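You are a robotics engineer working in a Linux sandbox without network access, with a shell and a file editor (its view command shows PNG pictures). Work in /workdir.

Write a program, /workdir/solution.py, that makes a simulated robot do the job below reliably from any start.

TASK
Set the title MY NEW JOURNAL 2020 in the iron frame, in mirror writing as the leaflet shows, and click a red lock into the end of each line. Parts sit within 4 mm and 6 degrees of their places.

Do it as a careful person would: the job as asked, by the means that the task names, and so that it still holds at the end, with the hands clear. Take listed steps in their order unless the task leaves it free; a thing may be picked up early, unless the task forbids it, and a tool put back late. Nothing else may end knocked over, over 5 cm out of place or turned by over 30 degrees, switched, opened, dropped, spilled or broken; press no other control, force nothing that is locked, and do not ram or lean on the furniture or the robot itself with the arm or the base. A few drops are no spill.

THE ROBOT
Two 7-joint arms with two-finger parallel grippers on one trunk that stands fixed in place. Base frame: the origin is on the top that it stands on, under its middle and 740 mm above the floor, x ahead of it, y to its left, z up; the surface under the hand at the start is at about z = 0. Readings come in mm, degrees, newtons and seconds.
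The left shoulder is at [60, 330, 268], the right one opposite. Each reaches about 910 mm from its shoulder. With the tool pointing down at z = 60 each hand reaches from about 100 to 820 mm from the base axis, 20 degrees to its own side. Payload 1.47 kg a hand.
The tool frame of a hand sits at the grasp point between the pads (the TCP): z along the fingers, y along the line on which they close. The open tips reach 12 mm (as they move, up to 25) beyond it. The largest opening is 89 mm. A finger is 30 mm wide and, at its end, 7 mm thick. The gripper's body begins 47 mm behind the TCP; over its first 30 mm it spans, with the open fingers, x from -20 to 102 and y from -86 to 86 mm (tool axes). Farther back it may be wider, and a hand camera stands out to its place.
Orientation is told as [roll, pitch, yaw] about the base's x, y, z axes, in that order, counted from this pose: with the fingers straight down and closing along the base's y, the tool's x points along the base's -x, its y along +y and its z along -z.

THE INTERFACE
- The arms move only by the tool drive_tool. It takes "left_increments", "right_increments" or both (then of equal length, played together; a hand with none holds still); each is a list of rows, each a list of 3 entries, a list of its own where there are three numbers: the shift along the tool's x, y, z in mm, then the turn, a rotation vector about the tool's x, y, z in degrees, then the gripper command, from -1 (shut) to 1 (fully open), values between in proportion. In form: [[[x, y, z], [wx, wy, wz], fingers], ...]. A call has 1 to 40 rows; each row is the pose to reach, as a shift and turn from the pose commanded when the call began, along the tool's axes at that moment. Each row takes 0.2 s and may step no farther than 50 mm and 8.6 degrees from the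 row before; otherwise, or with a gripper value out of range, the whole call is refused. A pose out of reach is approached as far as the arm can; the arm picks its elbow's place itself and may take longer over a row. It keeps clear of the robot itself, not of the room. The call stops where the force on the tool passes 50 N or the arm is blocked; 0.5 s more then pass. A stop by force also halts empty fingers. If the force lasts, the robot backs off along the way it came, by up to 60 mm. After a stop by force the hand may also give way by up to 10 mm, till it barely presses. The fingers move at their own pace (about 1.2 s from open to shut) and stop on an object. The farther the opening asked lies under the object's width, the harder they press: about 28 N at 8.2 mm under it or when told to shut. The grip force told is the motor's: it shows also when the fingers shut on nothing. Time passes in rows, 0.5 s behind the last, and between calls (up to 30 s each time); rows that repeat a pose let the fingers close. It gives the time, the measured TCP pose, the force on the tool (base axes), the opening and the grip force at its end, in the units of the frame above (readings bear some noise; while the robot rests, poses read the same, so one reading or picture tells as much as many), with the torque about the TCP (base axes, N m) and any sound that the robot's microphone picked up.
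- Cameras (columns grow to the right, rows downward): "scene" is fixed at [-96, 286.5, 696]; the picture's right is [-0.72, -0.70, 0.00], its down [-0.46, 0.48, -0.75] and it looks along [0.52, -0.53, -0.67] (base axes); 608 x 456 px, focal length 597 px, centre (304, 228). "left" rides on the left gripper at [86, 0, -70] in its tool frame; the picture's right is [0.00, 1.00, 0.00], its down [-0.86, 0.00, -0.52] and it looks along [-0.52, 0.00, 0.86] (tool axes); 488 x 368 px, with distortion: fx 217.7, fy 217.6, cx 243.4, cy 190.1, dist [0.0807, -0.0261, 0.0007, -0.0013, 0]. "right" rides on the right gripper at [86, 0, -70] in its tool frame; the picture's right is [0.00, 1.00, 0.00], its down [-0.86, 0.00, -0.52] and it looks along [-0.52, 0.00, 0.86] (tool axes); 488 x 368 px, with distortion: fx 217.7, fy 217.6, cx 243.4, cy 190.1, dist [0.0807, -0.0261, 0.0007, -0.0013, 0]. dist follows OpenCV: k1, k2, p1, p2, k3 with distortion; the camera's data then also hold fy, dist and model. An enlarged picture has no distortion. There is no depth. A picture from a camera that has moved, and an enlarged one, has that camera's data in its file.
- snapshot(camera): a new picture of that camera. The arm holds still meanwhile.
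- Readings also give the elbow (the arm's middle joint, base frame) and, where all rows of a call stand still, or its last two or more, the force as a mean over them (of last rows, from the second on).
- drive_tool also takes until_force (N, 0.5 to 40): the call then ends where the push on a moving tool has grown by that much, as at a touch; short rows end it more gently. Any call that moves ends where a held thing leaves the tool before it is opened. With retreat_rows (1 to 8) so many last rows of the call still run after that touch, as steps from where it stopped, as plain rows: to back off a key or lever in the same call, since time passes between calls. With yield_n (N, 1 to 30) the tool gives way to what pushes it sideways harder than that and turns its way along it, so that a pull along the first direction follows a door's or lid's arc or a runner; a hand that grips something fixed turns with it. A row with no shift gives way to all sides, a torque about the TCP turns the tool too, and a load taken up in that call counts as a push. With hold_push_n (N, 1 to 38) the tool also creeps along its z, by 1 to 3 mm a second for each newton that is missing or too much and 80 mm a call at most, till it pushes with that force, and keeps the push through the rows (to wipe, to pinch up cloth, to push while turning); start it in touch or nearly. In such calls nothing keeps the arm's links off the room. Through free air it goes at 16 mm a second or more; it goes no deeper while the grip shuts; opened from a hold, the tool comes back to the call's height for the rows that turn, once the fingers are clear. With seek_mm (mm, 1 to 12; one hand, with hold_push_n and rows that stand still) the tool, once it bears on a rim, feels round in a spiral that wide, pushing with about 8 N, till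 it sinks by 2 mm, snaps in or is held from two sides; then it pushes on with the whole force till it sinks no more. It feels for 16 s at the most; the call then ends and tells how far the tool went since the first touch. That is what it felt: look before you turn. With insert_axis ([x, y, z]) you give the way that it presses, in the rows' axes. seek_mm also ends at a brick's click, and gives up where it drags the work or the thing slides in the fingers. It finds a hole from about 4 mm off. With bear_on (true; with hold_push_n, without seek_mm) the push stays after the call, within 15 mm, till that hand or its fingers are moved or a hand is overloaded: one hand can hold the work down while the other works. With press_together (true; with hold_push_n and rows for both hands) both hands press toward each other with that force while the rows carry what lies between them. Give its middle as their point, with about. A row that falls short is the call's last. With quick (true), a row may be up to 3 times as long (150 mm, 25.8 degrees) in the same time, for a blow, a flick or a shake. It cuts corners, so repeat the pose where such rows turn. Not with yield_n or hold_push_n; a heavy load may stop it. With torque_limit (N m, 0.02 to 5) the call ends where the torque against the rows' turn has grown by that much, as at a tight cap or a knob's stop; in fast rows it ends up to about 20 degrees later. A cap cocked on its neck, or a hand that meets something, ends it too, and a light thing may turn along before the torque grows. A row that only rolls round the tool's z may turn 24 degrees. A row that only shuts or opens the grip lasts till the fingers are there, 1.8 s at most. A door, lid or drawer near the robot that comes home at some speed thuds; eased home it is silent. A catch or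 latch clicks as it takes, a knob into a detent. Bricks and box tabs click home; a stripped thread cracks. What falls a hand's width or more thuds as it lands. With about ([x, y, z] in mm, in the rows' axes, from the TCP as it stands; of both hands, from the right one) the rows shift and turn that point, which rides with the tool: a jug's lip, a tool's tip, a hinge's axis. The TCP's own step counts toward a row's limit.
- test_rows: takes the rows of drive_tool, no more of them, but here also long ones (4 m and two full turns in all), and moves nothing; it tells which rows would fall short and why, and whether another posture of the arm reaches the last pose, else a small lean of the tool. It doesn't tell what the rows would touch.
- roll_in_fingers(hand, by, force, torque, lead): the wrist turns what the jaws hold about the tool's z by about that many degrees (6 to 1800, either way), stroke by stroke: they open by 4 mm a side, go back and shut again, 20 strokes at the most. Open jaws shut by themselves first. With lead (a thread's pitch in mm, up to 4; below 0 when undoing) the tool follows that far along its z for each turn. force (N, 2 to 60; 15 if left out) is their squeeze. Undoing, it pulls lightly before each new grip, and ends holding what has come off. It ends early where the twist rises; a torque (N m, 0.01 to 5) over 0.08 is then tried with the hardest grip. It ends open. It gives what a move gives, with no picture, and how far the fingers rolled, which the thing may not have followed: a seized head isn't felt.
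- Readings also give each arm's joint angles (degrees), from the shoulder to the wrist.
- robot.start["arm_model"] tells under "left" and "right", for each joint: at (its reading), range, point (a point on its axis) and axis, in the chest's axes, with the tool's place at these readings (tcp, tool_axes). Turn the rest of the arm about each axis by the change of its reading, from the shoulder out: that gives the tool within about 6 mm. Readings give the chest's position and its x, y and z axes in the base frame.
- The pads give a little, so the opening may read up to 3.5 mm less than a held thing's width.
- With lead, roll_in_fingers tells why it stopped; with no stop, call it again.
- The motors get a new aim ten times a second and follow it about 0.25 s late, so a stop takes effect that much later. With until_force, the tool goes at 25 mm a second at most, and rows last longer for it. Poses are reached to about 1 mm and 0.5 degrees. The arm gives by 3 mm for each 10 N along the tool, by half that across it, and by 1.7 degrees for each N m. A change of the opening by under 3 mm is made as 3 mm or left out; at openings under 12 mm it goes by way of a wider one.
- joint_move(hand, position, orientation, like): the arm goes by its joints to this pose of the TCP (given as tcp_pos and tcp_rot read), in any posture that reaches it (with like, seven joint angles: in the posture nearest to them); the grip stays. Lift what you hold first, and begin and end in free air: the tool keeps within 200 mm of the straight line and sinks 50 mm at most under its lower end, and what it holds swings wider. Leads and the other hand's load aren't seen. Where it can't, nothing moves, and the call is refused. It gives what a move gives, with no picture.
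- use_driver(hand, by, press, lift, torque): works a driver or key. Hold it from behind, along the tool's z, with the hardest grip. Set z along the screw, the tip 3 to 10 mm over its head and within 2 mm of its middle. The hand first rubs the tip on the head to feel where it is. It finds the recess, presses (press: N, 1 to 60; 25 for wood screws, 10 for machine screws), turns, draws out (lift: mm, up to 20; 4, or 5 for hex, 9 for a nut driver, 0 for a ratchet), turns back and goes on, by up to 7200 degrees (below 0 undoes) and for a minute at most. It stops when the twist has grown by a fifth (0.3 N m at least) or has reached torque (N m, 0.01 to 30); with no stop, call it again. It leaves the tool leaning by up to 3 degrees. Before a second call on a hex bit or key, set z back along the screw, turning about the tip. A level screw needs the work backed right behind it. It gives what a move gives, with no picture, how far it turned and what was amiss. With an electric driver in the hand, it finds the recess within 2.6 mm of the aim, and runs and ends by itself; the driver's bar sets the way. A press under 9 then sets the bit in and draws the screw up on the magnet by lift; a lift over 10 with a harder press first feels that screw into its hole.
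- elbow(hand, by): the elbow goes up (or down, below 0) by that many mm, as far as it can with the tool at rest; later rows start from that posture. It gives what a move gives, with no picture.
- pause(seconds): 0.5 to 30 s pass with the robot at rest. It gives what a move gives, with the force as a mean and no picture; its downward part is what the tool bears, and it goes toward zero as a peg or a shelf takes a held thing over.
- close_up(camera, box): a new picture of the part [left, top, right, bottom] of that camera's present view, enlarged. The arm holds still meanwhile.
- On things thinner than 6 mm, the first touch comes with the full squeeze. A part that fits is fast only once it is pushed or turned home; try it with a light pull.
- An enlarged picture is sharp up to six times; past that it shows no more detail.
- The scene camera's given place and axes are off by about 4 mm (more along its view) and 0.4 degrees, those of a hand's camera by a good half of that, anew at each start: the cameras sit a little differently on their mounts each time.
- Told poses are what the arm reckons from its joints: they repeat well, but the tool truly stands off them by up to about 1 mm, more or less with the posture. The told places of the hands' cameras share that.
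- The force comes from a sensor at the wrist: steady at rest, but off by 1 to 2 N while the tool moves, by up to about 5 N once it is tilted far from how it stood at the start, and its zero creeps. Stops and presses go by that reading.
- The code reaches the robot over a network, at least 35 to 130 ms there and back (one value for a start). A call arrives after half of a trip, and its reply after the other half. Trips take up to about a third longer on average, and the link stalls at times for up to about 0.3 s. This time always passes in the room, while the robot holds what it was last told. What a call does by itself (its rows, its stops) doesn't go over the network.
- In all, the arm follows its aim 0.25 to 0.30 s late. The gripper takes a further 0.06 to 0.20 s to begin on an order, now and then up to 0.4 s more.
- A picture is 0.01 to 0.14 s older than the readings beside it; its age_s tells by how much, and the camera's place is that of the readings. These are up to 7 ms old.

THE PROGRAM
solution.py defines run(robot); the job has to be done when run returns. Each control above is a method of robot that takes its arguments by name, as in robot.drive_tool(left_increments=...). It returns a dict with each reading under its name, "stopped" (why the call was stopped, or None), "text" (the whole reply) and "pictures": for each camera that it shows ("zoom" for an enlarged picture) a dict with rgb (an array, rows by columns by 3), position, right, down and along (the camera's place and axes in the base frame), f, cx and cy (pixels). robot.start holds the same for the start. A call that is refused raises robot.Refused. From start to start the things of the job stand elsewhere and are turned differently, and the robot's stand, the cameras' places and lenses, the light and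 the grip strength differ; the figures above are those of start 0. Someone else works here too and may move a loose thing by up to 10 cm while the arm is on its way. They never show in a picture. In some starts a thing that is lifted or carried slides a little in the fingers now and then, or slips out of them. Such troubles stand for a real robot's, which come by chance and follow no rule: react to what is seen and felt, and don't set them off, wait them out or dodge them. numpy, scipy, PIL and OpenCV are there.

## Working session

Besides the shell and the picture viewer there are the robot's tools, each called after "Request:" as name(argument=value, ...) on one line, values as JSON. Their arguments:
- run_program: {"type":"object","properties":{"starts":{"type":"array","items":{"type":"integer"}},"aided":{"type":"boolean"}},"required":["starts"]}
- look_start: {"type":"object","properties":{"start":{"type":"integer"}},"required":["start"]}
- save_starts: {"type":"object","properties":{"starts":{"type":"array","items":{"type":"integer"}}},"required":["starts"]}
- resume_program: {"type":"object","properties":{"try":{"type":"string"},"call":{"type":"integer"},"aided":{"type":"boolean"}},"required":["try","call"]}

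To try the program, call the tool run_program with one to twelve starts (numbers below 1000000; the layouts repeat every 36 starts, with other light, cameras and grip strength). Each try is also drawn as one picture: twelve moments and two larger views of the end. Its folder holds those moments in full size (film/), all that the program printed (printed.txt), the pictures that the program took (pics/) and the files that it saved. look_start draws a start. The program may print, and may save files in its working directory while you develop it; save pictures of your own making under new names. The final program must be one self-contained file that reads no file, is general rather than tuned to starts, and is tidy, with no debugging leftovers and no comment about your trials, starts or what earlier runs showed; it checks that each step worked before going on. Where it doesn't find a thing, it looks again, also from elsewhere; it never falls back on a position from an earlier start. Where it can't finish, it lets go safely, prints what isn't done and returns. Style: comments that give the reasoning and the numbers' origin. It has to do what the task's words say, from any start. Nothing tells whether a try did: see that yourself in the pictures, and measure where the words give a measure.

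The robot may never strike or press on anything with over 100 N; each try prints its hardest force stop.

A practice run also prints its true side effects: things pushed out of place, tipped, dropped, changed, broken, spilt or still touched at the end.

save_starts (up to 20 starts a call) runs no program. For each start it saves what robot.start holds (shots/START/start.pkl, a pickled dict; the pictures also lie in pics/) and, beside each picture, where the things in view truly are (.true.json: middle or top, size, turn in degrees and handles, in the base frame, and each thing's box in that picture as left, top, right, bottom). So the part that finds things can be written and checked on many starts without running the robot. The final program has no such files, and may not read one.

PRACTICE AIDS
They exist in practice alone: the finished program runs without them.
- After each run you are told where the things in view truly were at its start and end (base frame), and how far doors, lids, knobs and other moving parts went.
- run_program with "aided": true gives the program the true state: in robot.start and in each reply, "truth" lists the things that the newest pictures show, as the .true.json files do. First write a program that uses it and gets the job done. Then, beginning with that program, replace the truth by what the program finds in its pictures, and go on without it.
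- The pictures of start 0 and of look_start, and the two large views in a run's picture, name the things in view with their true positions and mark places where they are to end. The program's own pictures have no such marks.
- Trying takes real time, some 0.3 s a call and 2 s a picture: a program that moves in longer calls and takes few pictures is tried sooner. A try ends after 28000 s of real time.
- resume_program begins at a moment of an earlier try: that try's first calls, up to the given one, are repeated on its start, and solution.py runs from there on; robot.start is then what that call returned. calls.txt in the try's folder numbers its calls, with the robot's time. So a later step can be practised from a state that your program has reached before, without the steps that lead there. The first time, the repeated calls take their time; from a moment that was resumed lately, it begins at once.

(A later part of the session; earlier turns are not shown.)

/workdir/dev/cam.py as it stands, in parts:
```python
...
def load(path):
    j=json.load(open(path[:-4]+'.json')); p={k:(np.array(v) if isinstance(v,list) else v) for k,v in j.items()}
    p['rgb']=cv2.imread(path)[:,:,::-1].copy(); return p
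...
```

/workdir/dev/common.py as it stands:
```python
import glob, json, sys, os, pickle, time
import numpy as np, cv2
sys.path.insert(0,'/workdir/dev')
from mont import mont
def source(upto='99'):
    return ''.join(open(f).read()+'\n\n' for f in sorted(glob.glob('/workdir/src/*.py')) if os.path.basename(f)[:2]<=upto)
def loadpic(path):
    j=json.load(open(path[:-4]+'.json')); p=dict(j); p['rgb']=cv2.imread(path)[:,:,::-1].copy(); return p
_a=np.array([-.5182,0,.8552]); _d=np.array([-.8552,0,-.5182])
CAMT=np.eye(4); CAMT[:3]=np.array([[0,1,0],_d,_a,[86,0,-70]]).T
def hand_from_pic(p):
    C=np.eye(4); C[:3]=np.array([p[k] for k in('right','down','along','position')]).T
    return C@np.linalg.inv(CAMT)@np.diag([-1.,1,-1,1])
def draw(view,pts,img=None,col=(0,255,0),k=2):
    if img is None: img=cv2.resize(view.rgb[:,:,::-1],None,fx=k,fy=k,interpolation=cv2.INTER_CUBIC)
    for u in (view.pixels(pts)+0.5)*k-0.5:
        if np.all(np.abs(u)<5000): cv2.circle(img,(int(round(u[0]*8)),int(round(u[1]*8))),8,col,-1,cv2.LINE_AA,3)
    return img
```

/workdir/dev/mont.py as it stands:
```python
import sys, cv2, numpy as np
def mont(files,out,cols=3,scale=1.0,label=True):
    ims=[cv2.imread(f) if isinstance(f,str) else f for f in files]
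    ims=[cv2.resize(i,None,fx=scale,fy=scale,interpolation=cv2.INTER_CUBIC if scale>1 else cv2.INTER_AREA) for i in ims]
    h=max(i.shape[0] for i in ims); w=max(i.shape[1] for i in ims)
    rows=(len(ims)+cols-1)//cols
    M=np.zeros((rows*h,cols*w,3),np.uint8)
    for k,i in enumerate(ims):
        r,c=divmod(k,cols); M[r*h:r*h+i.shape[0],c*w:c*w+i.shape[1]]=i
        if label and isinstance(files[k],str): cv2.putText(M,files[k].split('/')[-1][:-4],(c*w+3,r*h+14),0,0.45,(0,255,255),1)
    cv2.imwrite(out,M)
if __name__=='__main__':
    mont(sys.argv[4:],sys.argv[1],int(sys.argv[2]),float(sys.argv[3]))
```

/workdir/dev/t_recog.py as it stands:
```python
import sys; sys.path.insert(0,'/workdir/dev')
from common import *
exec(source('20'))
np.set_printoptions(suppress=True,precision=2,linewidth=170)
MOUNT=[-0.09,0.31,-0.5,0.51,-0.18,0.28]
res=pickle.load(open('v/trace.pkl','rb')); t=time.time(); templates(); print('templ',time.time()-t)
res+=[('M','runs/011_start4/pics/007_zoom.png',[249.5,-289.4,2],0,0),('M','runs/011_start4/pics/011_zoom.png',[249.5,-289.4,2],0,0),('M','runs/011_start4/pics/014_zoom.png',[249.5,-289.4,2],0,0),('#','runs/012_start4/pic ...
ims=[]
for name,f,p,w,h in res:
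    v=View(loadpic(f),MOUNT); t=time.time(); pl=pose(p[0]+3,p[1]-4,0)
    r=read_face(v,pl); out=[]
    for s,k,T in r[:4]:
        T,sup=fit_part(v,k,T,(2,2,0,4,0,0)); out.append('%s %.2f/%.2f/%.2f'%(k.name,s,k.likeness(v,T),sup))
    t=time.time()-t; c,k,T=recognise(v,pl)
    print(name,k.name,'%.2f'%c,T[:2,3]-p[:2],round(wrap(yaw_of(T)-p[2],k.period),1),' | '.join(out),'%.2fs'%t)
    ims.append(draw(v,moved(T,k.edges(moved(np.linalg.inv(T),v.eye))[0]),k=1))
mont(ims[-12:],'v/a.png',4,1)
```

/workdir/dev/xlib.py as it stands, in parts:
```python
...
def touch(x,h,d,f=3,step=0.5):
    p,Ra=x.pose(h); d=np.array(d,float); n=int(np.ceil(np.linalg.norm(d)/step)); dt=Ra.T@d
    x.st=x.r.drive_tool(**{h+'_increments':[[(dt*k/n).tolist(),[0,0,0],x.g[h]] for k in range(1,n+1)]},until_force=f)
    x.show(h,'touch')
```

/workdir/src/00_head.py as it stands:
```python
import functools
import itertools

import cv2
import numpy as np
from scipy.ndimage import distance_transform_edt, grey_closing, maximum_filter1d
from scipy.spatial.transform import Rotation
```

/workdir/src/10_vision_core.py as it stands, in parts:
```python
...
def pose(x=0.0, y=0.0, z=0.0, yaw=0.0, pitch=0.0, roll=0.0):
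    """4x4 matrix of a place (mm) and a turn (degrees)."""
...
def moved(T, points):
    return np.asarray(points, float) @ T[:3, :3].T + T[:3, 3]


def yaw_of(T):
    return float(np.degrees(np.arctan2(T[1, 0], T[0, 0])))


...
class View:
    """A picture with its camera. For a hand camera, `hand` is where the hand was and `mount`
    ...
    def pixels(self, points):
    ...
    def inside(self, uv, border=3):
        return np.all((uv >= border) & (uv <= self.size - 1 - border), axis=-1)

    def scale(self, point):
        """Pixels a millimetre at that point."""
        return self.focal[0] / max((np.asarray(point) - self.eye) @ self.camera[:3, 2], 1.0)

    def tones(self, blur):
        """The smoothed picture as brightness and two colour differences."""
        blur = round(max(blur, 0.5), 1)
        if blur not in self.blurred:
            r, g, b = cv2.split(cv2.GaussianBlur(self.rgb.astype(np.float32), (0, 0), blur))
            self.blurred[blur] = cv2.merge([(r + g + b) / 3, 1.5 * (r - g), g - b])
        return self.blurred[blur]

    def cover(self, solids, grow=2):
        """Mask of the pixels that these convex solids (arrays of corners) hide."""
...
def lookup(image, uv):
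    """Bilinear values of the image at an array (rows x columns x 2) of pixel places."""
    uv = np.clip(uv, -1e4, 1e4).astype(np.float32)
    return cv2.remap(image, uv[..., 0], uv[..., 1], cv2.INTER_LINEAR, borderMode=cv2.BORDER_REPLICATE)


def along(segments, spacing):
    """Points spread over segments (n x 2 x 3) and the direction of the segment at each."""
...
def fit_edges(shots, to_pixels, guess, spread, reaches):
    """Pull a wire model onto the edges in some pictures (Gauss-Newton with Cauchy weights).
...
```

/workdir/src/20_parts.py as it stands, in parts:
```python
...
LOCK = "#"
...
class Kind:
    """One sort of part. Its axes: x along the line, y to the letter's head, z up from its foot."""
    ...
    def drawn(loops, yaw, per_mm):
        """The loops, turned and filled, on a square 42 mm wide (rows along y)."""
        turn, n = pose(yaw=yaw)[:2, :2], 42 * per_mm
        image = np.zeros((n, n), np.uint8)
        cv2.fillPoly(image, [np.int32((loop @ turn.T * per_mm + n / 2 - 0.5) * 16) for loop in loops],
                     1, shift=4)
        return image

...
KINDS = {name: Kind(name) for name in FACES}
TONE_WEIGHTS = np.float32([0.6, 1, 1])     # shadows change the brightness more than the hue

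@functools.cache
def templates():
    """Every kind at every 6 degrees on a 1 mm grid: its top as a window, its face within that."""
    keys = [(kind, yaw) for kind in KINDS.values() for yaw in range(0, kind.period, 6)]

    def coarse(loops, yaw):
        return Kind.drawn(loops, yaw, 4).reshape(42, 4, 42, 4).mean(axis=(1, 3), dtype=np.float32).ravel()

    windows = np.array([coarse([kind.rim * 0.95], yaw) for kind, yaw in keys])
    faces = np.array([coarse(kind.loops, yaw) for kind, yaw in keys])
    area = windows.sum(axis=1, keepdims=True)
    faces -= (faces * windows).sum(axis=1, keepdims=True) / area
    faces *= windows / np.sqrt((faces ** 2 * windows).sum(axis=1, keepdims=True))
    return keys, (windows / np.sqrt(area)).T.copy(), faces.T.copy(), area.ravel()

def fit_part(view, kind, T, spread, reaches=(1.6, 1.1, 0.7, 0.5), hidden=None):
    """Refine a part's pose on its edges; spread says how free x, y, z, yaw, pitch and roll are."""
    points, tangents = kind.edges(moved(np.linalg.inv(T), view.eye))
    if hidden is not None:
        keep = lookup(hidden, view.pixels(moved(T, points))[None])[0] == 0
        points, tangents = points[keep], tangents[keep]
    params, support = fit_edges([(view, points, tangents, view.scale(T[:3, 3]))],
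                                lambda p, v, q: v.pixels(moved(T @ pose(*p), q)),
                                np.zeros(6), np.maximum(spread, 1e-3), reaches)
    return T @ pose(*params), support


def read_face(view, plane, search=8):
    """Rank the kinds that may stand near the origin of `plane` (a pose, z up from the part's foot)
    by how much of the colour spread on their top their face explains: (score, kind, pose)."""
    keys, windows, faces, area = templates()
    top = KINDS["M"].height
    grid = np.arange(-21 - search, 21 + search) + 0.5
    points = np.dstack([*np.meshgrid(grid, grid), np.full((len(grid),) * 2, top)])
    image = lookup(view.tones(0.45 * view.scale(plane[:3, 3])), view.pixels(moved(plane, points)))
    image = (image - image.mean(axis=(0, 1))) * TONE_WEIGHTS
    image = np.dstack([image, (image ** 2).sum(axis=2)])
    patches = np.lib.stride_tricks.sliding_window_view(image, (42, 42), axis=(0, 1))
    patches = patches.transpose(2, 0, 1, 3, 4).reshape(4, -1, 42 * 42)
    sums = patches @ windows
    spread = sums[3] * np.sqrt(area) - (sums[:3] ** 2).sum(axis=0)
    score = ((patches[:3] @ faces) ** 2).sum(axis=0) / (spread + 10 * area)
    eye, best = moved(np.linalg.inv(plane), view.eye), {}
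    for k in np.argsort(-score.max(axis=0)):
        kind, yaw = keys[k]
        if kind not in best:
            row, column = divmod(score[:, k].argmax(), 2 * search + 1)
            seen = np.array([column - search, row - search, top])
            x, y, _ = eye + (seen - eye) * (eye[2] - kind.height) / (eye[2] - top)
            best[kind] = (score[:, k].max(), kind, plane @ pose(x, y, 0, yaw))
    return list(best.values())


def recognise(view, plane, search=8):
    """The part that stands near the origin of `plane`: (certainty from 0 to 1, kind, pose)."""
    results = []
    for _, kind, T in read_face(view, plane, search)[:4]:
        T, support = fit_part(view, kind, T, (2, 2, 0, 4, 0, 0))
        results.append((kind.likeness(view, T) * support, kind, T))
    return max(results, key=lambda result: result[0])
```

View /workdir/v/a.png

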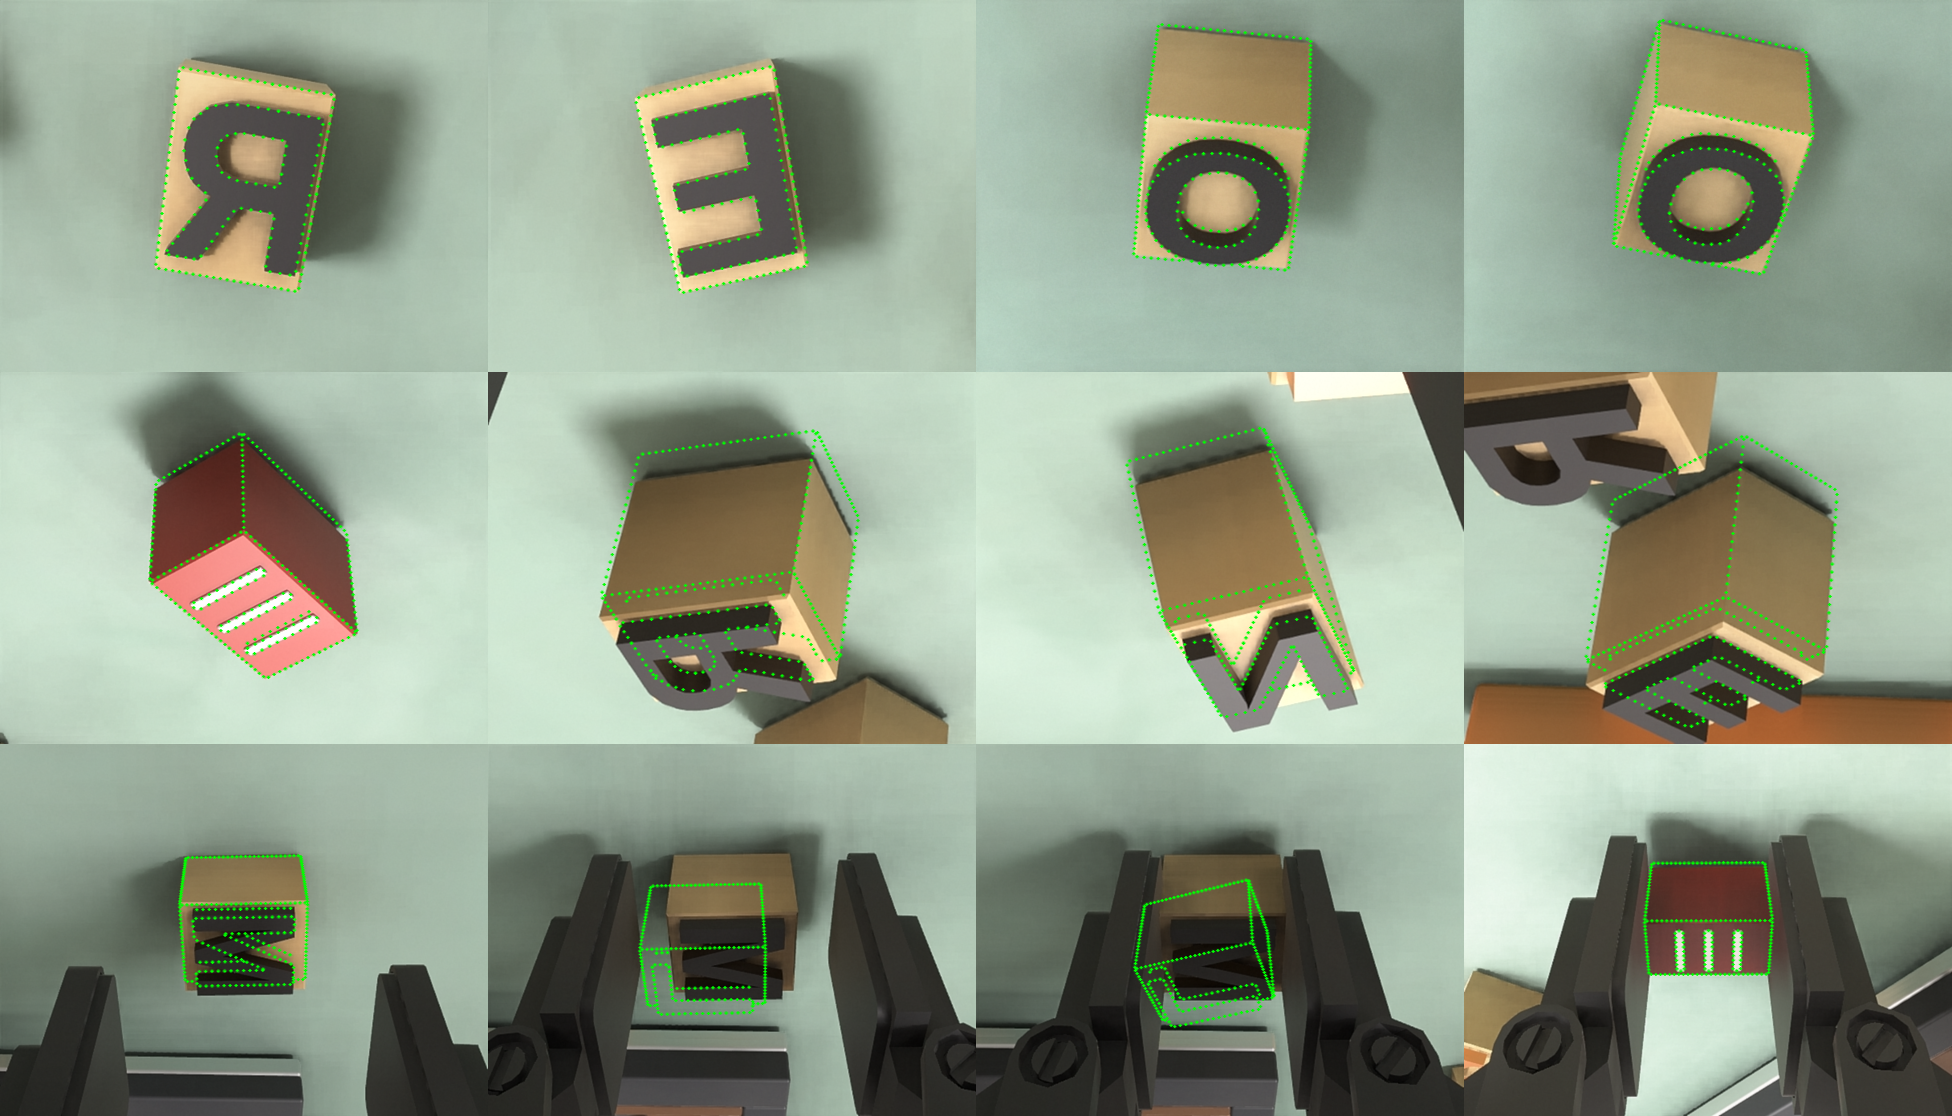

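```bash
cd /workdir; python3 - <<'EOF'
s=open('src/20_parts.py').read()
a=s.index('@functools.cache'); b=s.index('def fit_part')
s=s[:a]+'''@functools.cache
def templates():
    """Every kind at every 6 degrees on a 1 mm grid: pictures of its top and of its face."""
    keys = [(kind, yaw) for kind in KINDS.values() for yaw in range(0, kind.period, 6)]

    def coarse(loops, yaw):
        return Kind.drawn(loops, yaw, 4).reshape(42, 4, 42, 4).mean(axis=(1, 3), dtype=np.float32)

    return (keys, np.array([coarse([kind.rim * 0.96], yaw) for kind, yaw in keys]),
            np.array([coarse(kind.loops, yaw) for kind, yaw in keys]))


'''+s[b:]
a=s.index('def read_face'); b=s.index('def recognise')
s=s[:a]+'''def read_face(view, plane, search=8):
    """Rank the kinds that may stand near the origin of `plane` (a pose, z up from the part's foot)
    by how much of the colour spread on their top their face explains: (score, kind, pose)."""
    keys, tops, faces = templates()
    level, relief = KINDS["M"].body, KINDS["M"].height - KINDS["M"].body
    eye = moved(np.linalg.inv(plane), view.eye)
    # Seen aslant, the relief and its walls cover the top farther on, away from the eye.
    lettered = np.array([kind.name != LOCK for kind, _ in keys])
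    faces, stack = faces.copy(), faces[lettered].reshape(-1, 42)
    smears = [cv2.warpAffine(part, np.array([[1, 0, dx], [0, 1, dy]]), part.shape[::-1])
              for dx, dy in np.outer((0, 0.33, 0.67, 1), -eye[:2] * relief / (eye[2] - level))
              for part in np.array_split(stack, 2)]                 # OpenCV takes 32767 rows at most
    faces[lettered] = np.concatenate(smears).reshape(4, -1, 42, 42).max(axis=0)
    tops, faces = tops.reshape(len(keys), -1), faces.reshape(len(keys), -1)
    area = tops.sum(axis=1)
    faces -= ((faces * tops).sum(axis=1) / area)[:, None]
    faces *= tops / np.sqrt((faces ** 2 * tops).sum(axis=1, keepdims=True))

    grid = np.arange(-21 - search, 21 + search) + 0.5
    points = np.dstack([*np.meshgrid(grid, grid), np.full((len(grid),) * 2, level)])
    image = lookup(view.tones(0.45 * view.scale(plane[:3, 3])), view.pixels(moved(plane, points)))
    image = (image - image.mean(axis=(0, 1))) * TONE_WEIGHTS
    image = np.dstack([image, (image ** 2).sum(axis=2)])
    patches = np.lib.stride_tricks.sliding_window_view(image, (42, 42), axis=(0, 1))
    patches = patches.transpose(2, 0, 1, 3, 4).reshape(4, -1, 42 * 42)
    sums = patches @ tops.T
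    spread = sums[3] - (sums[:3] ** 2).sum(axis=0) / area
    score = ((patches[:3] @ faces.T) ** 2).sum(axis=0) / (spread + 10 * area)
    best = {}
    for k in np.argsort(-score.max(axis=0)):
        kind, yaw = keys[k]
        if kind not in best:
            row, column = divmod(score[:, k].argmax(), 2 * search + 1)
            shown = kind.height if kind.name == LOCK else level
            seen = np.array([column - search, row - search, level])
            x, y, _ = eye + (seen - eye) * (eye[2] - shown) / (eye[2] - level)
            best[kind] = (score[:, k].max(), kind, plane @ pose(x, y, 0, yaw))
    return list(best.values())


'''+s[b:]
s=s.replace("read_face(view, plane, search)[:4]","read_face(view, plane, search)[:5]")
open('src/20_parts.py','w').write(s)
EOF
python3 dev/t_recog.py | tail -14
```

```text
# # 0.84 [-0.04  0.01] 0.0 # 0.83/0.84/0.99 | L 0.42/0.44/0.24 | J 0.34/0.25/0.13 | W 0.31/0.24/0.09 0.14s
1 1 0.64 [0.22 1.1 ] -0.0 1 0.72/0.72/0.89 | L 0.42/0.46/0.24 | * 0.36/0.37/0.08 | J 0.29/0.26/0.19 0.14s
R R 0.78 [0.   0.02] -0.0 R 0.84/0.82/0.96 | U 0.42/0.35/0.48 | N 0.34/0.29/0.54 | L 0.30/0.31/0.24 0.12s
E E 0.78 [0.01 0.01] 0.0 E 0.83/0.82/0.95 | L 0.40/0.49/0.79 | J 0.29/0.30/0.63 | R 0.24/0.18/0.44 0.11s
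O O 0.78 [-0.23  2.81] -0.6 O 0.89/0.86/0.92 | L 0.46/0.52/0.13 | U 0.44/0.31/0.44 | J 0.39/0.44/0.18 0.13s
O O 0.75 [-0.76  1.65] -0.6 O 0.85/0.87/0.86 | U 0.45/0.39/0.42 | L 0.43/0.49/0.17 | J 0.41/0.51/0.41 0.13s
# # 0.72 [ 0.09 -1.32] -0.2 # 0.70/0.86/0.84 | L 0.56/0.66/0.14 | 1 0.44/0.45/0.13 | J 0.35/0.35/0.09 0.15s
R R 0.71 [-0.07 -1.55] -0.1 R 0.69/0.76/0.93 | M 0.62/0.50/0.65 | N 0.58/0.45/0.57 | 1 0.49/0.39/0.29 0.15s
N N 0.66 [ 0.69 -1.59] -0.1 N 0.62/0.73/0.90 | L 0.44/0.34/0.14 | R 0.38/0.43/0.47 | Y 0.37/0.31/0.25 0.13s
E E 0.59 [-0.06 -1.94] 0.2 E 0.67/0.69/0.86 | 1 0.56/0.35/0.30 | R 0.52/0.25/0.39 | Y 0.50/0.52/0.15 0.14s
M M 0.66 [ 0.   -0.21] 0.4 M 0.73/0.72/0.92 | L 0.56/0.63/0.17 | N 0.49/0.42/0.37 | A 0.47/0.34/0.30 0.15s
M M 0.49 [ 0.66 -0.24] 0.4 1 0.61/0.75/0.40 | L 0.58/0.48/0.19 | M 0.58/0.69/0.71 | N 0.53/0.49/0.59 0.13s
M 1 0.28 [-5.82 -0.06] -176.1 1 0.60/0.72/0.40 | L 0.58/0.71/0.30 | A 0.40/0.36/0.39 | Y 0.37/0.41/0.38 0.12s
# # 0.53 [-0.42 -0.42] -0.2 # 0.72/0.84/0.63 | 1 0.58/0.62/0.25 | L 0.47/0.53/0.33 | R 0.40/0.42/0.19 0.12s
```

```bash
cd /workdir; python3 - <<'EOF'
import sys; sys.path.insert(0,'/workdir/dev')
from common import *
ims=[]
for s in range(18):
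    d=pickle.load(open(f'/workdir/shots/{s}/start.pkl','rb'))
    for c in('right','left','scene'):
        r,g,b=cv2.split(np.log(cv2.GaussianBlur(d['pictures'][c]['rgb'].astype(np.float32),(0,0),1)+8))
        ok=g>np.log(45); u=(g-r)[ok]; v=(g-b)[ok]
        H,_,_=np.histogram2d(v,u,bins=100,range=[[-.3,.5],[-.3,.5]])
        im=np.clip(np.log1p(H)*32,0,255).astype(np.uint8)[::-1]; im=cv2.applyColorMap(cv2.resize(im,None,fx=2,fy=2,interpolation=0),cv2.COLORMAP_INFERNO)
        cv2.line(im,(75,0),(75,200),(90,90,90)); cv2.line(im,(0,125),(200,125),(90,90,90)); cv2.line(im,(0,125-42-75),(75+42+75,200),(0,160,0))
        cv2.putText(im,f'{s}{c[0]}',(2,12),0,.45,(255,255,255)); ims.append(im)
mont(ims,'v/a.png',9,1)
EOF
```

```text
(no output)
```

View /workdir/v/a.png

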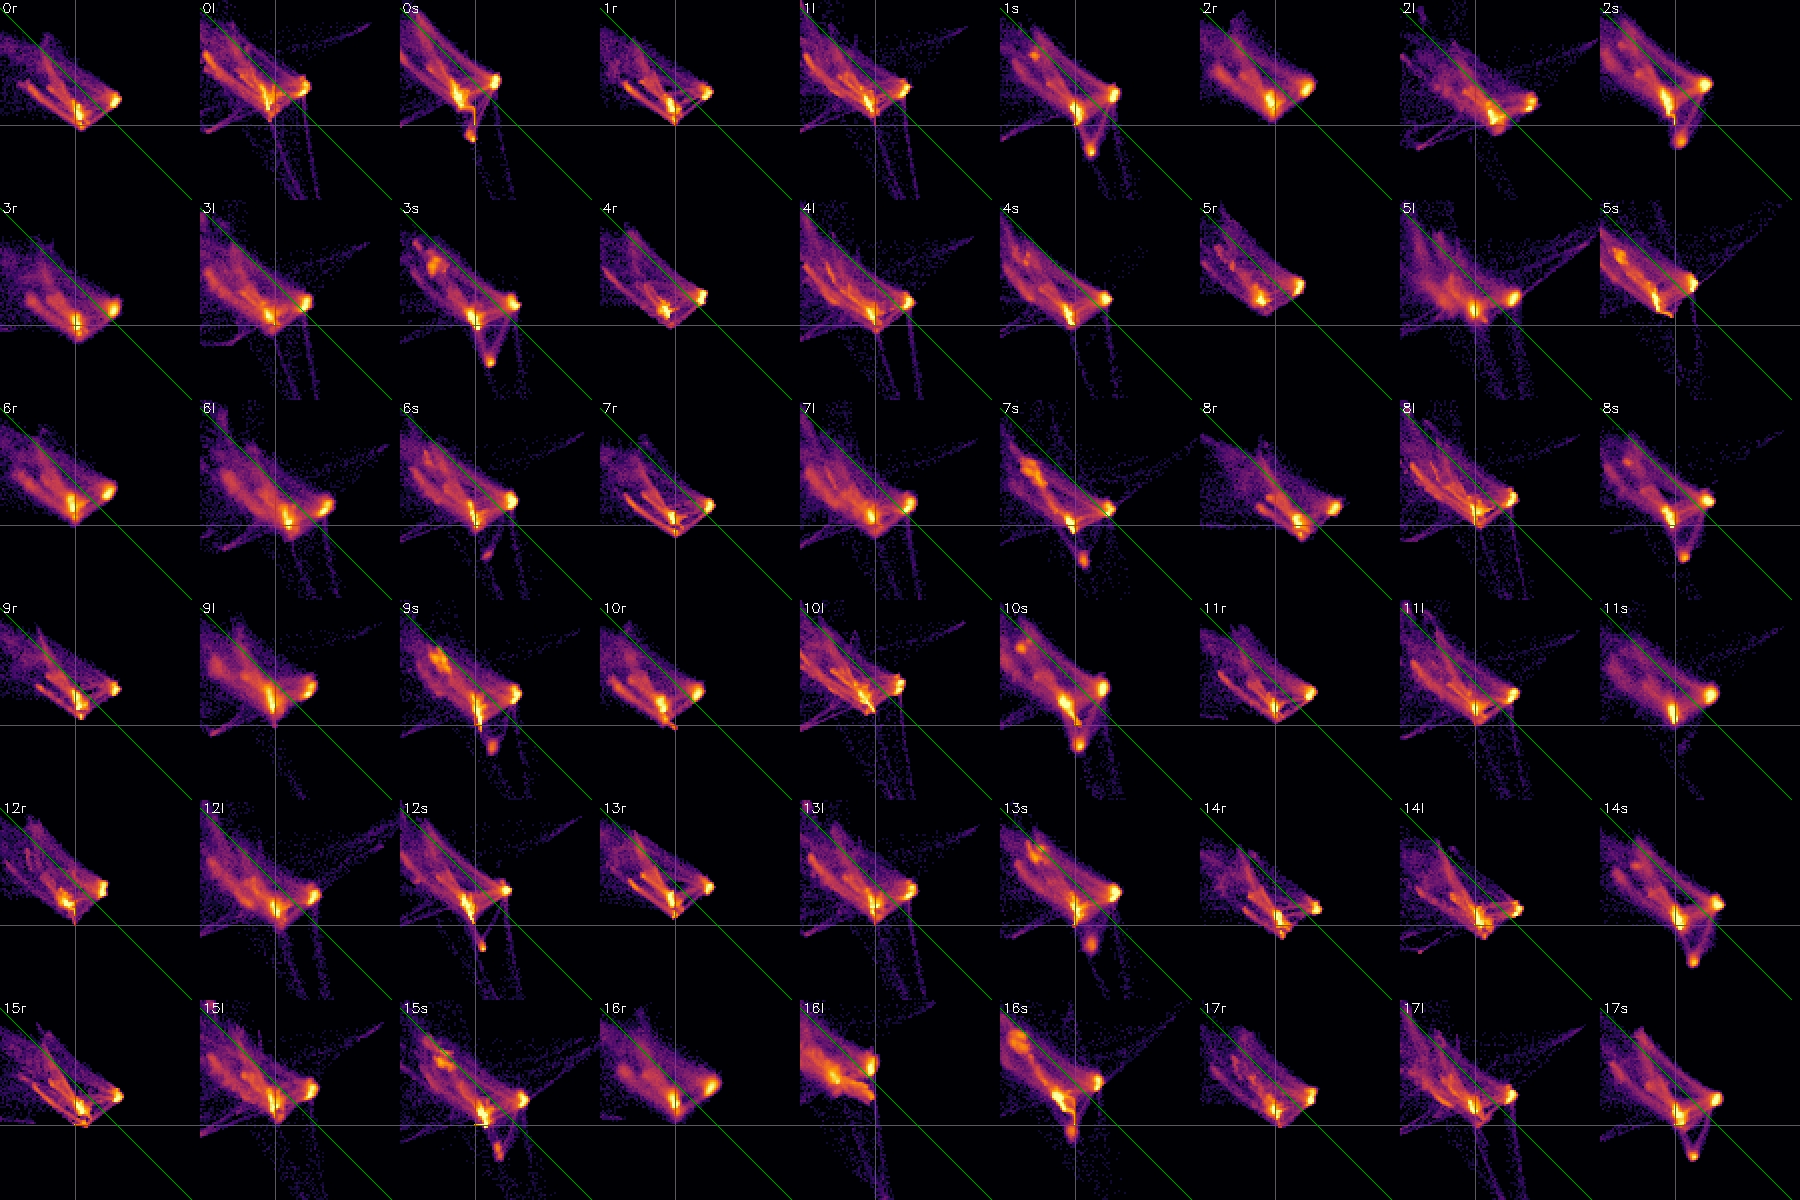

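```bash
cd /workdir; cat > src/25_frame.py <<'EOF'
# ---------------------------------------------------------------- the iron frame

# The frame's axes: x along the lines to the right, y away from the robot. Sizes in mm, measured
# in pictures; the two heights by touch.
FRAME_OUTER, FRAME_INNER = (95.6, 76.1), (83.7, 64.1)       # half sizes of the iron rim
WOOD_TOP, FLOOR = 17.0, 8.0
CHANNEL_HALF = 13.5
# The leaflet's lines in its order: type from the right end on, y of the channel, half its length.
LINES = (("MY*NEW", 47.0, 76.0), ("JOURNAL", 0.0, 78.3), ("2020", -47.0, 57.9))


def rectangle(half_x, half_y, y=0.0, z=WOOD_TOP):
    return np.array([(-half_x, y - half_y, z), (half_x, y - half_y, z),
                     (half_x, y + half_y, z), (-half_x, y + half_y, z)])


def frame_shot(view, T, solids=()):
    """The frame's edges that show in this view, clear of these solids, ready for fit_edges."""
    loops = [rectangle(*FRAME_OUTER), rectangle(*FRAME_INNER)]
    loops += [rectangle(half, CHANNEL_HALF, y, z) for _, y, half in LINES for z in (WOOD_TOP, FLOOR)]
    points, tangents = along([ends for loop in loops for ends in zip(loop, np.roll(loop, -1, 0))], 2.5)
    # A floor edge counts where its wall shows over 1.5 mm wide and it can be seen out of the channel.
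    ray = moved(np.linalg.inv(T), view.eye) - points
    ray *= (WOOD_TOP - FLOOR) / ray[:, 2:]
    exit_x, exit_y = np.abs((points + ray)[:, 0]), (points + ray)[:, 1]
    clear = np.any([(exit_x < half) & (np.abs(exit_y - y) < CHANNEL_HALF) for _, y, half in LINES], axis=0)
    keep = (points[:, 2] > FLOOR) | (clear & (np.cross(tangents, ray)[:, 2] > 1.5))
    uv = view.pixels(moved(T, points))
    keep &= view.inside(uv, 8) & (lookup(view.cover(solids, 4), uv[None])[0] == 0)
    scale = view.scale(moved(T, points[keep].mean(axis=0) if keep.any() else np.zeros(3)))
    return view, points[keep], tangents[keep], scale


def fit_frame(views, T, solids=(), reaches=(2.5, 1.5, 1.0, 0.7)):
    """Refine the frame's place on the table; also gives the share of its edges that were found."""
    params, support = fit_edges([frame_shot(view, T, solids) for view in views],
                                lambda p, v, q: v.pixels(moved(T @ pose(p[0], p[1], 0, p[2]), q)),
                                np.zeros(3), (3, 3, 2), reaches)
    return T @ pose(params[0], params[1], 0, params[2]), support


def search_frame(view, table_colour):
    """The best guess at the frame in a wide view: brown bars and bare channels inside a grey rim,
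    on green. Gives (correlation, pose)."""
    cell, half = 3.0, 45
    points = np.dstack([*np.meshgrid(np.arange(0, 750, cell), np.arange(-900, 400, cell))])
    uv = view.pixels(np.dstack([points, np.full(points.shape[:2], WOOD_TOP)]))
    tint = lookup(tints(view) - table_colour, uv)
    # Warmth over the table's: about 0.05 for iron and bright metal, 0.5 for the wood.
    image = np.dstack([np.clip((tint[..., 1] - tint[..., 0]) / 0.4, 0, 1),
                       np.linalg.norm(tint, axis=2) < TABLE_TOLERANCE]).astype(np.float32)
    image[~view.inside(uv)] = 0.3
    best = (0.0, None)
    for yaw in range(-180, 0, 3):       # its far side points away from the robot
        def filled(*loops):
            canvas = np.zeros((2 * half + 1,) * 2, np.float32)
            return cv2.fillPoly(canvas, [np.int32((moved(pose(yaw=yaw), loop)[:, :2] / cell + half) * 16)
                                         for loop in loops], 1, shift=4)

        wood = filled(rectangle(*FRAME_INNER), *(rectangle(h, CHANNEL_HALF, y) for _, y, h in LINES))
        around = filled(rectangle(*np.add(FRAME_OUTER, 9)))
        green = around - filled(rectangle(*FRAME_OUTER))
        model = np.dstack([(layer - layer.sum() / around.sum()) * around for layer in (wood, green)])
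        _, score, _, (column, row) = cv2.minMaxLoc(cv2.matchTemplate(image, model, cv2.TM_CCORR))
        if score / (model ** 2).sum() > best[0]:
            best = (score / (model ** 2).sum(), pose(*points[row + half, column + half], 0, yaw))
    return best
EOF
cat > src/30_room.py <<'EOF'
# ---------------------------------------------------------------- the room

TABLE_TOLERANCE = 0.075     # half the way from the table's tint to that of white or grey things
CELL = 2.5
MAP = np.dstack(np.meshgrid(np.arange(-100, 850, CELL), np.arange(-1000, 600, CELL), [0.0],
                            indexing="ij")).reshape(380, 640, 3)
LEAFLET_SLOPE, LEAFLET_TOP = np.radians(60), 275.0      # the leaflets lean back; measured in pictures


def tints(view):
    """Log ratios green to red and green to blue, which light and shade leave alone."""
    r, g, b = cv2.split(np.log(cv2.GaussianBlur(view.rgb.astype(np.float32), (0, 0), 0.8) + 8))
    return np.dstack([g - r, g - b])


def table_tint(view):
    """The table's tint in this picture: the greenest of its common tints."""
    tint = tints(view)[view.rgb[..., 1] > 35]
    counts, first, second = np.histogram2d(*tint.T, bins=100, range=[[-0.5, 0.5]] * 2)
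    counts = cv2.GaussianBlur(counts, (0, 0), 1.5)
    peaks = np.argwhere((counts == maximum_filter(counts, 7)) & (counts > 0.04 * counts.max()))
    i, j = peaks[np.argmax(peaks @ [2, 1])]
    return np.float32([first[i], second[j]]) + 0.005


def cell_of(x, y):
    return (np.clip(np.round((x - MAP[0, 0, 0]) / CELL), 0, MAP.shape[0] - 1).astype(int),
            np.clip(np.round((y - MAP[0, 0, 1]) / CELL), 0, MAP.shape[1] - 1).astype(int))


class Room:
    """Where bare table has been seen, and from that the tall things which the arm must keep off:
    the wall at the table's right edge and the leaflets along its back. What has not been seen
    counts as one of them."""

    def __init__(self):
        self.table = np.zeros(MAP.shape[:2], bool)
        self.wall, self.leaflet_gap, self.foot = 0.0, None, None

    def add(self, view):
        uv = view.pixels(MAP)
        green = np.linalg.norm(tints(view) - table_tint(view), axis=2) < TABLE_TOLERANCE
        green = cv2.morphologyEx(np.uint8(green & (view.rgb[..., 1] > 25)), cv2.MORPH_OPEN, np.ones((3, 3)))
        _, labels, stats, _ = cv2.connectedComponentsWithStats(green)
        green &= stats[labels, cv2.CC_STAT_AREA] > 400       # specks may be anything
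        self.table |= (lookup(green, uv) > 0) & view.inside(uv)
        rows = np.flatnonzero(self.table.sum(axis=0) * CELL >= 60)
        if len(rows):
            self.wall = MAP[0, rows[0], 1]
        # A leaflet's foot is where, past the middle of the work, the table stays hidden for 120 mm.
        hidden = minimum_filter1d(np.uint8(~self.table), 48, axis=0, origin=-24, mode="constant", cval=1)
        hidden[MAP[:, 0, 0] < 400] = 0
        hidden[-1] = 1
        self.foot = grey_closing(MAP[hidden.argmax(axis=0), 0, 0], 33)    # parts notch it by up to 80 mm
        self.foot[MAP[0, :, 1] < self.wall + 10] = np.inf
        self.leaflet_gap = distance_transform_edt(MAP[..., 0] < self.foot,
                                                  sampling=(CELL * np.sin(LEAFLET_SLOPE), CELL))

    def gap(self, points):
        """Distance of these points from the wall and the leaflets."""
        x, y, z = np.moveaxis(points, -1, 0)
        slope = self.leaflet_gap[cell_of(x - np.minimum(z, LEAFLET_TOP) / np.tan(LEAFLET_SLOPE), y)]
        return np.minimum(y - self.wall, np.hypot(slope, np.maximum(z - LEAFLET_TOP, 0)))
EOF
sed -i 's/^from scipy.ndimage import .*/from scipy.ndimage import (distance_transform_edt, grey_closing, maximum_filter, maximum_filter1d,\n                           minimum_filter1d)/' src/00_head.py
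cat > dev/t_room.py <<'EOF'
import sys; sys.path.insert(0,'/workdir/dev')
from common import *
exec(source('30'))
ims=[]
for s in range(18):
    d=pickle.load(open(f'/workdir/shots/{s}/start.pkl','rb')); R=Room(); t=time.time(); out=[]
    tr=[o for f in glob.glob(f'/workdir/shots/{s}/pics/*.true.json') for o in (lambda j: j if isinstance(j,list) else j.get('things',j))(json.load(open(f)))]
    for c in('right','left','scene'):
        v=View(d['pictures'][c]); R.add(v); out.append(R.wall)
        sc,T=search_frame(v,table_tint(v)); out.append('%.2f %s %d'%(sc,T[:2,3],yaw_of(T)))
    fr=[o for o in tr if 'frame' in str(o)][:1]
    print(s,out,'%.1fs'%(time.time()-t),[ (o.get('middle'),o.get('turn')) for o in fr])
    im=np.dstack([R.table*120,R.table*200,R.table*120]).astype(np.uint8); im[(MAP[...,0]>=R.foot)]+=np.uint8([0,0,110]); im[MAP[...,1]<R.wall]+=np.uint8([110,0,0])
    for o in tr:
        if 'middle' in o: i,j=cell_of(*np.array(o['middle'][:2])); cv2.circle(im,(int(j),int(i)),3,(0,255,255),-1)
    ims.append(im[::-1,::-1].copy())
mont(ims,'v/a.png',4,.75)
EOF
ls shots/0/pics; head -c 600 shots/0/pics/000_right.true.json; echo; python3 dev/t_room.py
```

```text
000_left.json
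000_left.png
000_left.true.json
000_right.json
000_right.png
000_right.true.json
000_scene.json
000_scene.png
000_scene.true.json
{"time_s": 0.0, "things": [{"name": "iron type frame", "centre": [370.0, -136.0, 9.0], "size": [192.0, 153.0, 17.0], "yaw": -89.0, "tilt": 0, "foot_top_z": [0.0, 17.0], "box": [313, 33, 477, 146]}, {"name": "letter m block", "centre": [233.0, -123.0, 12.0], "size": [23.0, 26.0, 23.0], "yaw": 155.0, "tilt": 0, "foot_top_z": [0.0, 23.0]}, {"name": "letter y block", "centre": [454.0, -335.0, 12.0], "size": [21.0, 26.0, 23.0], "yaw": -43.0, "tilt": 0, "foot_top_z": [0.0, 23.0], "box": [247, 138, 266, 159]}, {"name": "star block", "centre": [252.0, -187.0, 12.0], "size": [21.0, 26.0, 23.0], "yaw": 
0 [np.float64(-530.0), '0.76 [ 369. -138.] -90', np.float64(-530.0), '0.55 [ 369. -135.] -90', np.float64(-540.0), '0.80 [ 378. -141.] -90'] 1.4s [(None, None)]
1 [np.float64(-527.5), '0.41 [ 363. -228.] -81', np.float64(-527.5), '0.59 [ 366. -231.] -81', np.float64(-530.0), '0.81 [ 363. -225.] -81'] 1.4s [(None, None)]
2 [np.float64(-480.0), '0.78 [ 327. -126.] -90', np.float64(-480.0), '0.25 [561.  27.] -171', np.float64(-480.0), '0.81 [ 315. -120.] -90'] 1.5s [(None, None)]
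3 [np.float64(-530.0), '0.70 [ 378. -171.] -90', np.float64(-540.0), '0.85 [ 375. -174.] -90', np.float64(-540.0), '0.80 [ 366. -165.] -90'] 1.4s [(None, None)]
4 [np.float64(-727.5), '0.64 [ 369. -369.] -90', np.float64(-727.5), '0.58 [ 372. -363.] -90', np.float64(-740.0), '0.83 [ 366. -378.] -90'] 1.5s [(None, None)]
5 [np.float64(-825.0), '0.57 [ 369. -465.] -90', np.float64(-825.0), '0.45 [426.  96.] -90', np.float64(-835.0), '0.82 [ 381. -474.] -90'] 1.4s [(None, None)]
6 [np.float64(-530.0), '0.73 [ 363. -156.] -75', np.float64(-530.0), '0.61 [ 366. -150.] -75', np.float64(-530.0), '0.79 [ 354. -150.] -75'] 1.5s [(None, None)]
7 [np.float64(-527.5), '0.66 [ 345. -132.] -90', np.float64(-527.5), '0.83 [ 345. -126.] -90', np.float64(-530.0), '0.73 [ 342. -132.] -90'] 1.6s [(None, None)]
8 [np.float64(-530.0), '0.28 [ 606. -354.] -180', np.float64(-530.0), '0.81 [ 354. -141.] -90', np.float64(-530.0), '0.81 [ 351. -144.] -93'] 1.5s [(None, None)]
9 [np.float64(-482.5), '0.29 [ 570. -261.] -180', np.float64(-482.5), '0.36 [ 342. -129.] -90', np.float64(-482.5), '0.80 [ 342. -120.] -90'] 1.4s [(None, None)]
10 [np.float64(-630.0), '0.69 [ 375. -270.] -90', np.float64(-630.0), '0.30 [ 375. -267.] -90', np.float64(-630.0), '0.79 [ 375. -261.] -90'] 1.5s [(None, None)]
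11 [np.float64(-532.5), '0.79 [ 375. -168.] -90', np.float64(-532.5), '0.84 [ 375. -168.] -90', np.float64(-532.5), '0.78 [ 375. -171.] -90'] 1.5s [(None, None)]
12 [np.float64(-732.5), '0.42 [ 417. -360.] -84', np.float64(-732.5), '0.50 [ 417. -354.] -87', np.float64(-732.5), '0.79 [ 411. -351.] -87'] 1.5s [(None, None)]
13 [np.float64(-480.0), '0.31 [ 354. -114.] -99', np.float64(-480.0), '0.81 [ 342. -108.] -96', np.float64(-480.0), '0.81 [ 342. -108.] -96'] 1.5s [(None, None)]
14 [np.float64(-480.0), '0.29 [ 570. -258.] -180', np.float64(-480.0), '0.24 [561.  42.] -168', np.float64(-487.5), '0.82 [ 324. -129.] -90'] 1.4s [(None, None)]
15 [np.float64(-685.0), '0.42 [ 318. -321.] -90', np.float64(-685.0), '0.31 [ 318. -315.] -90', np.float64(-687.5), '0.56 [ 318. -321.] -90'] 1.5s [(None, None)]
16 [np.float64(-625.0), '0.71 [ 381. -258.] -93', np.float64(-625.0), '0.81 [ 384. -261.] -93', np.float64(-625.0), '0.70 [ 378. -258.] -93'] 1.5s [(None, None)]
17 [np.float64(-730.0), '0.58 [ 366. -405.] -90', np.float64(-730.0), '0.44 [429. 192.] -90', np.float64(-737.5), '0.72 [ 369. -408.] -90'] 1.5s [(None, None)]
```

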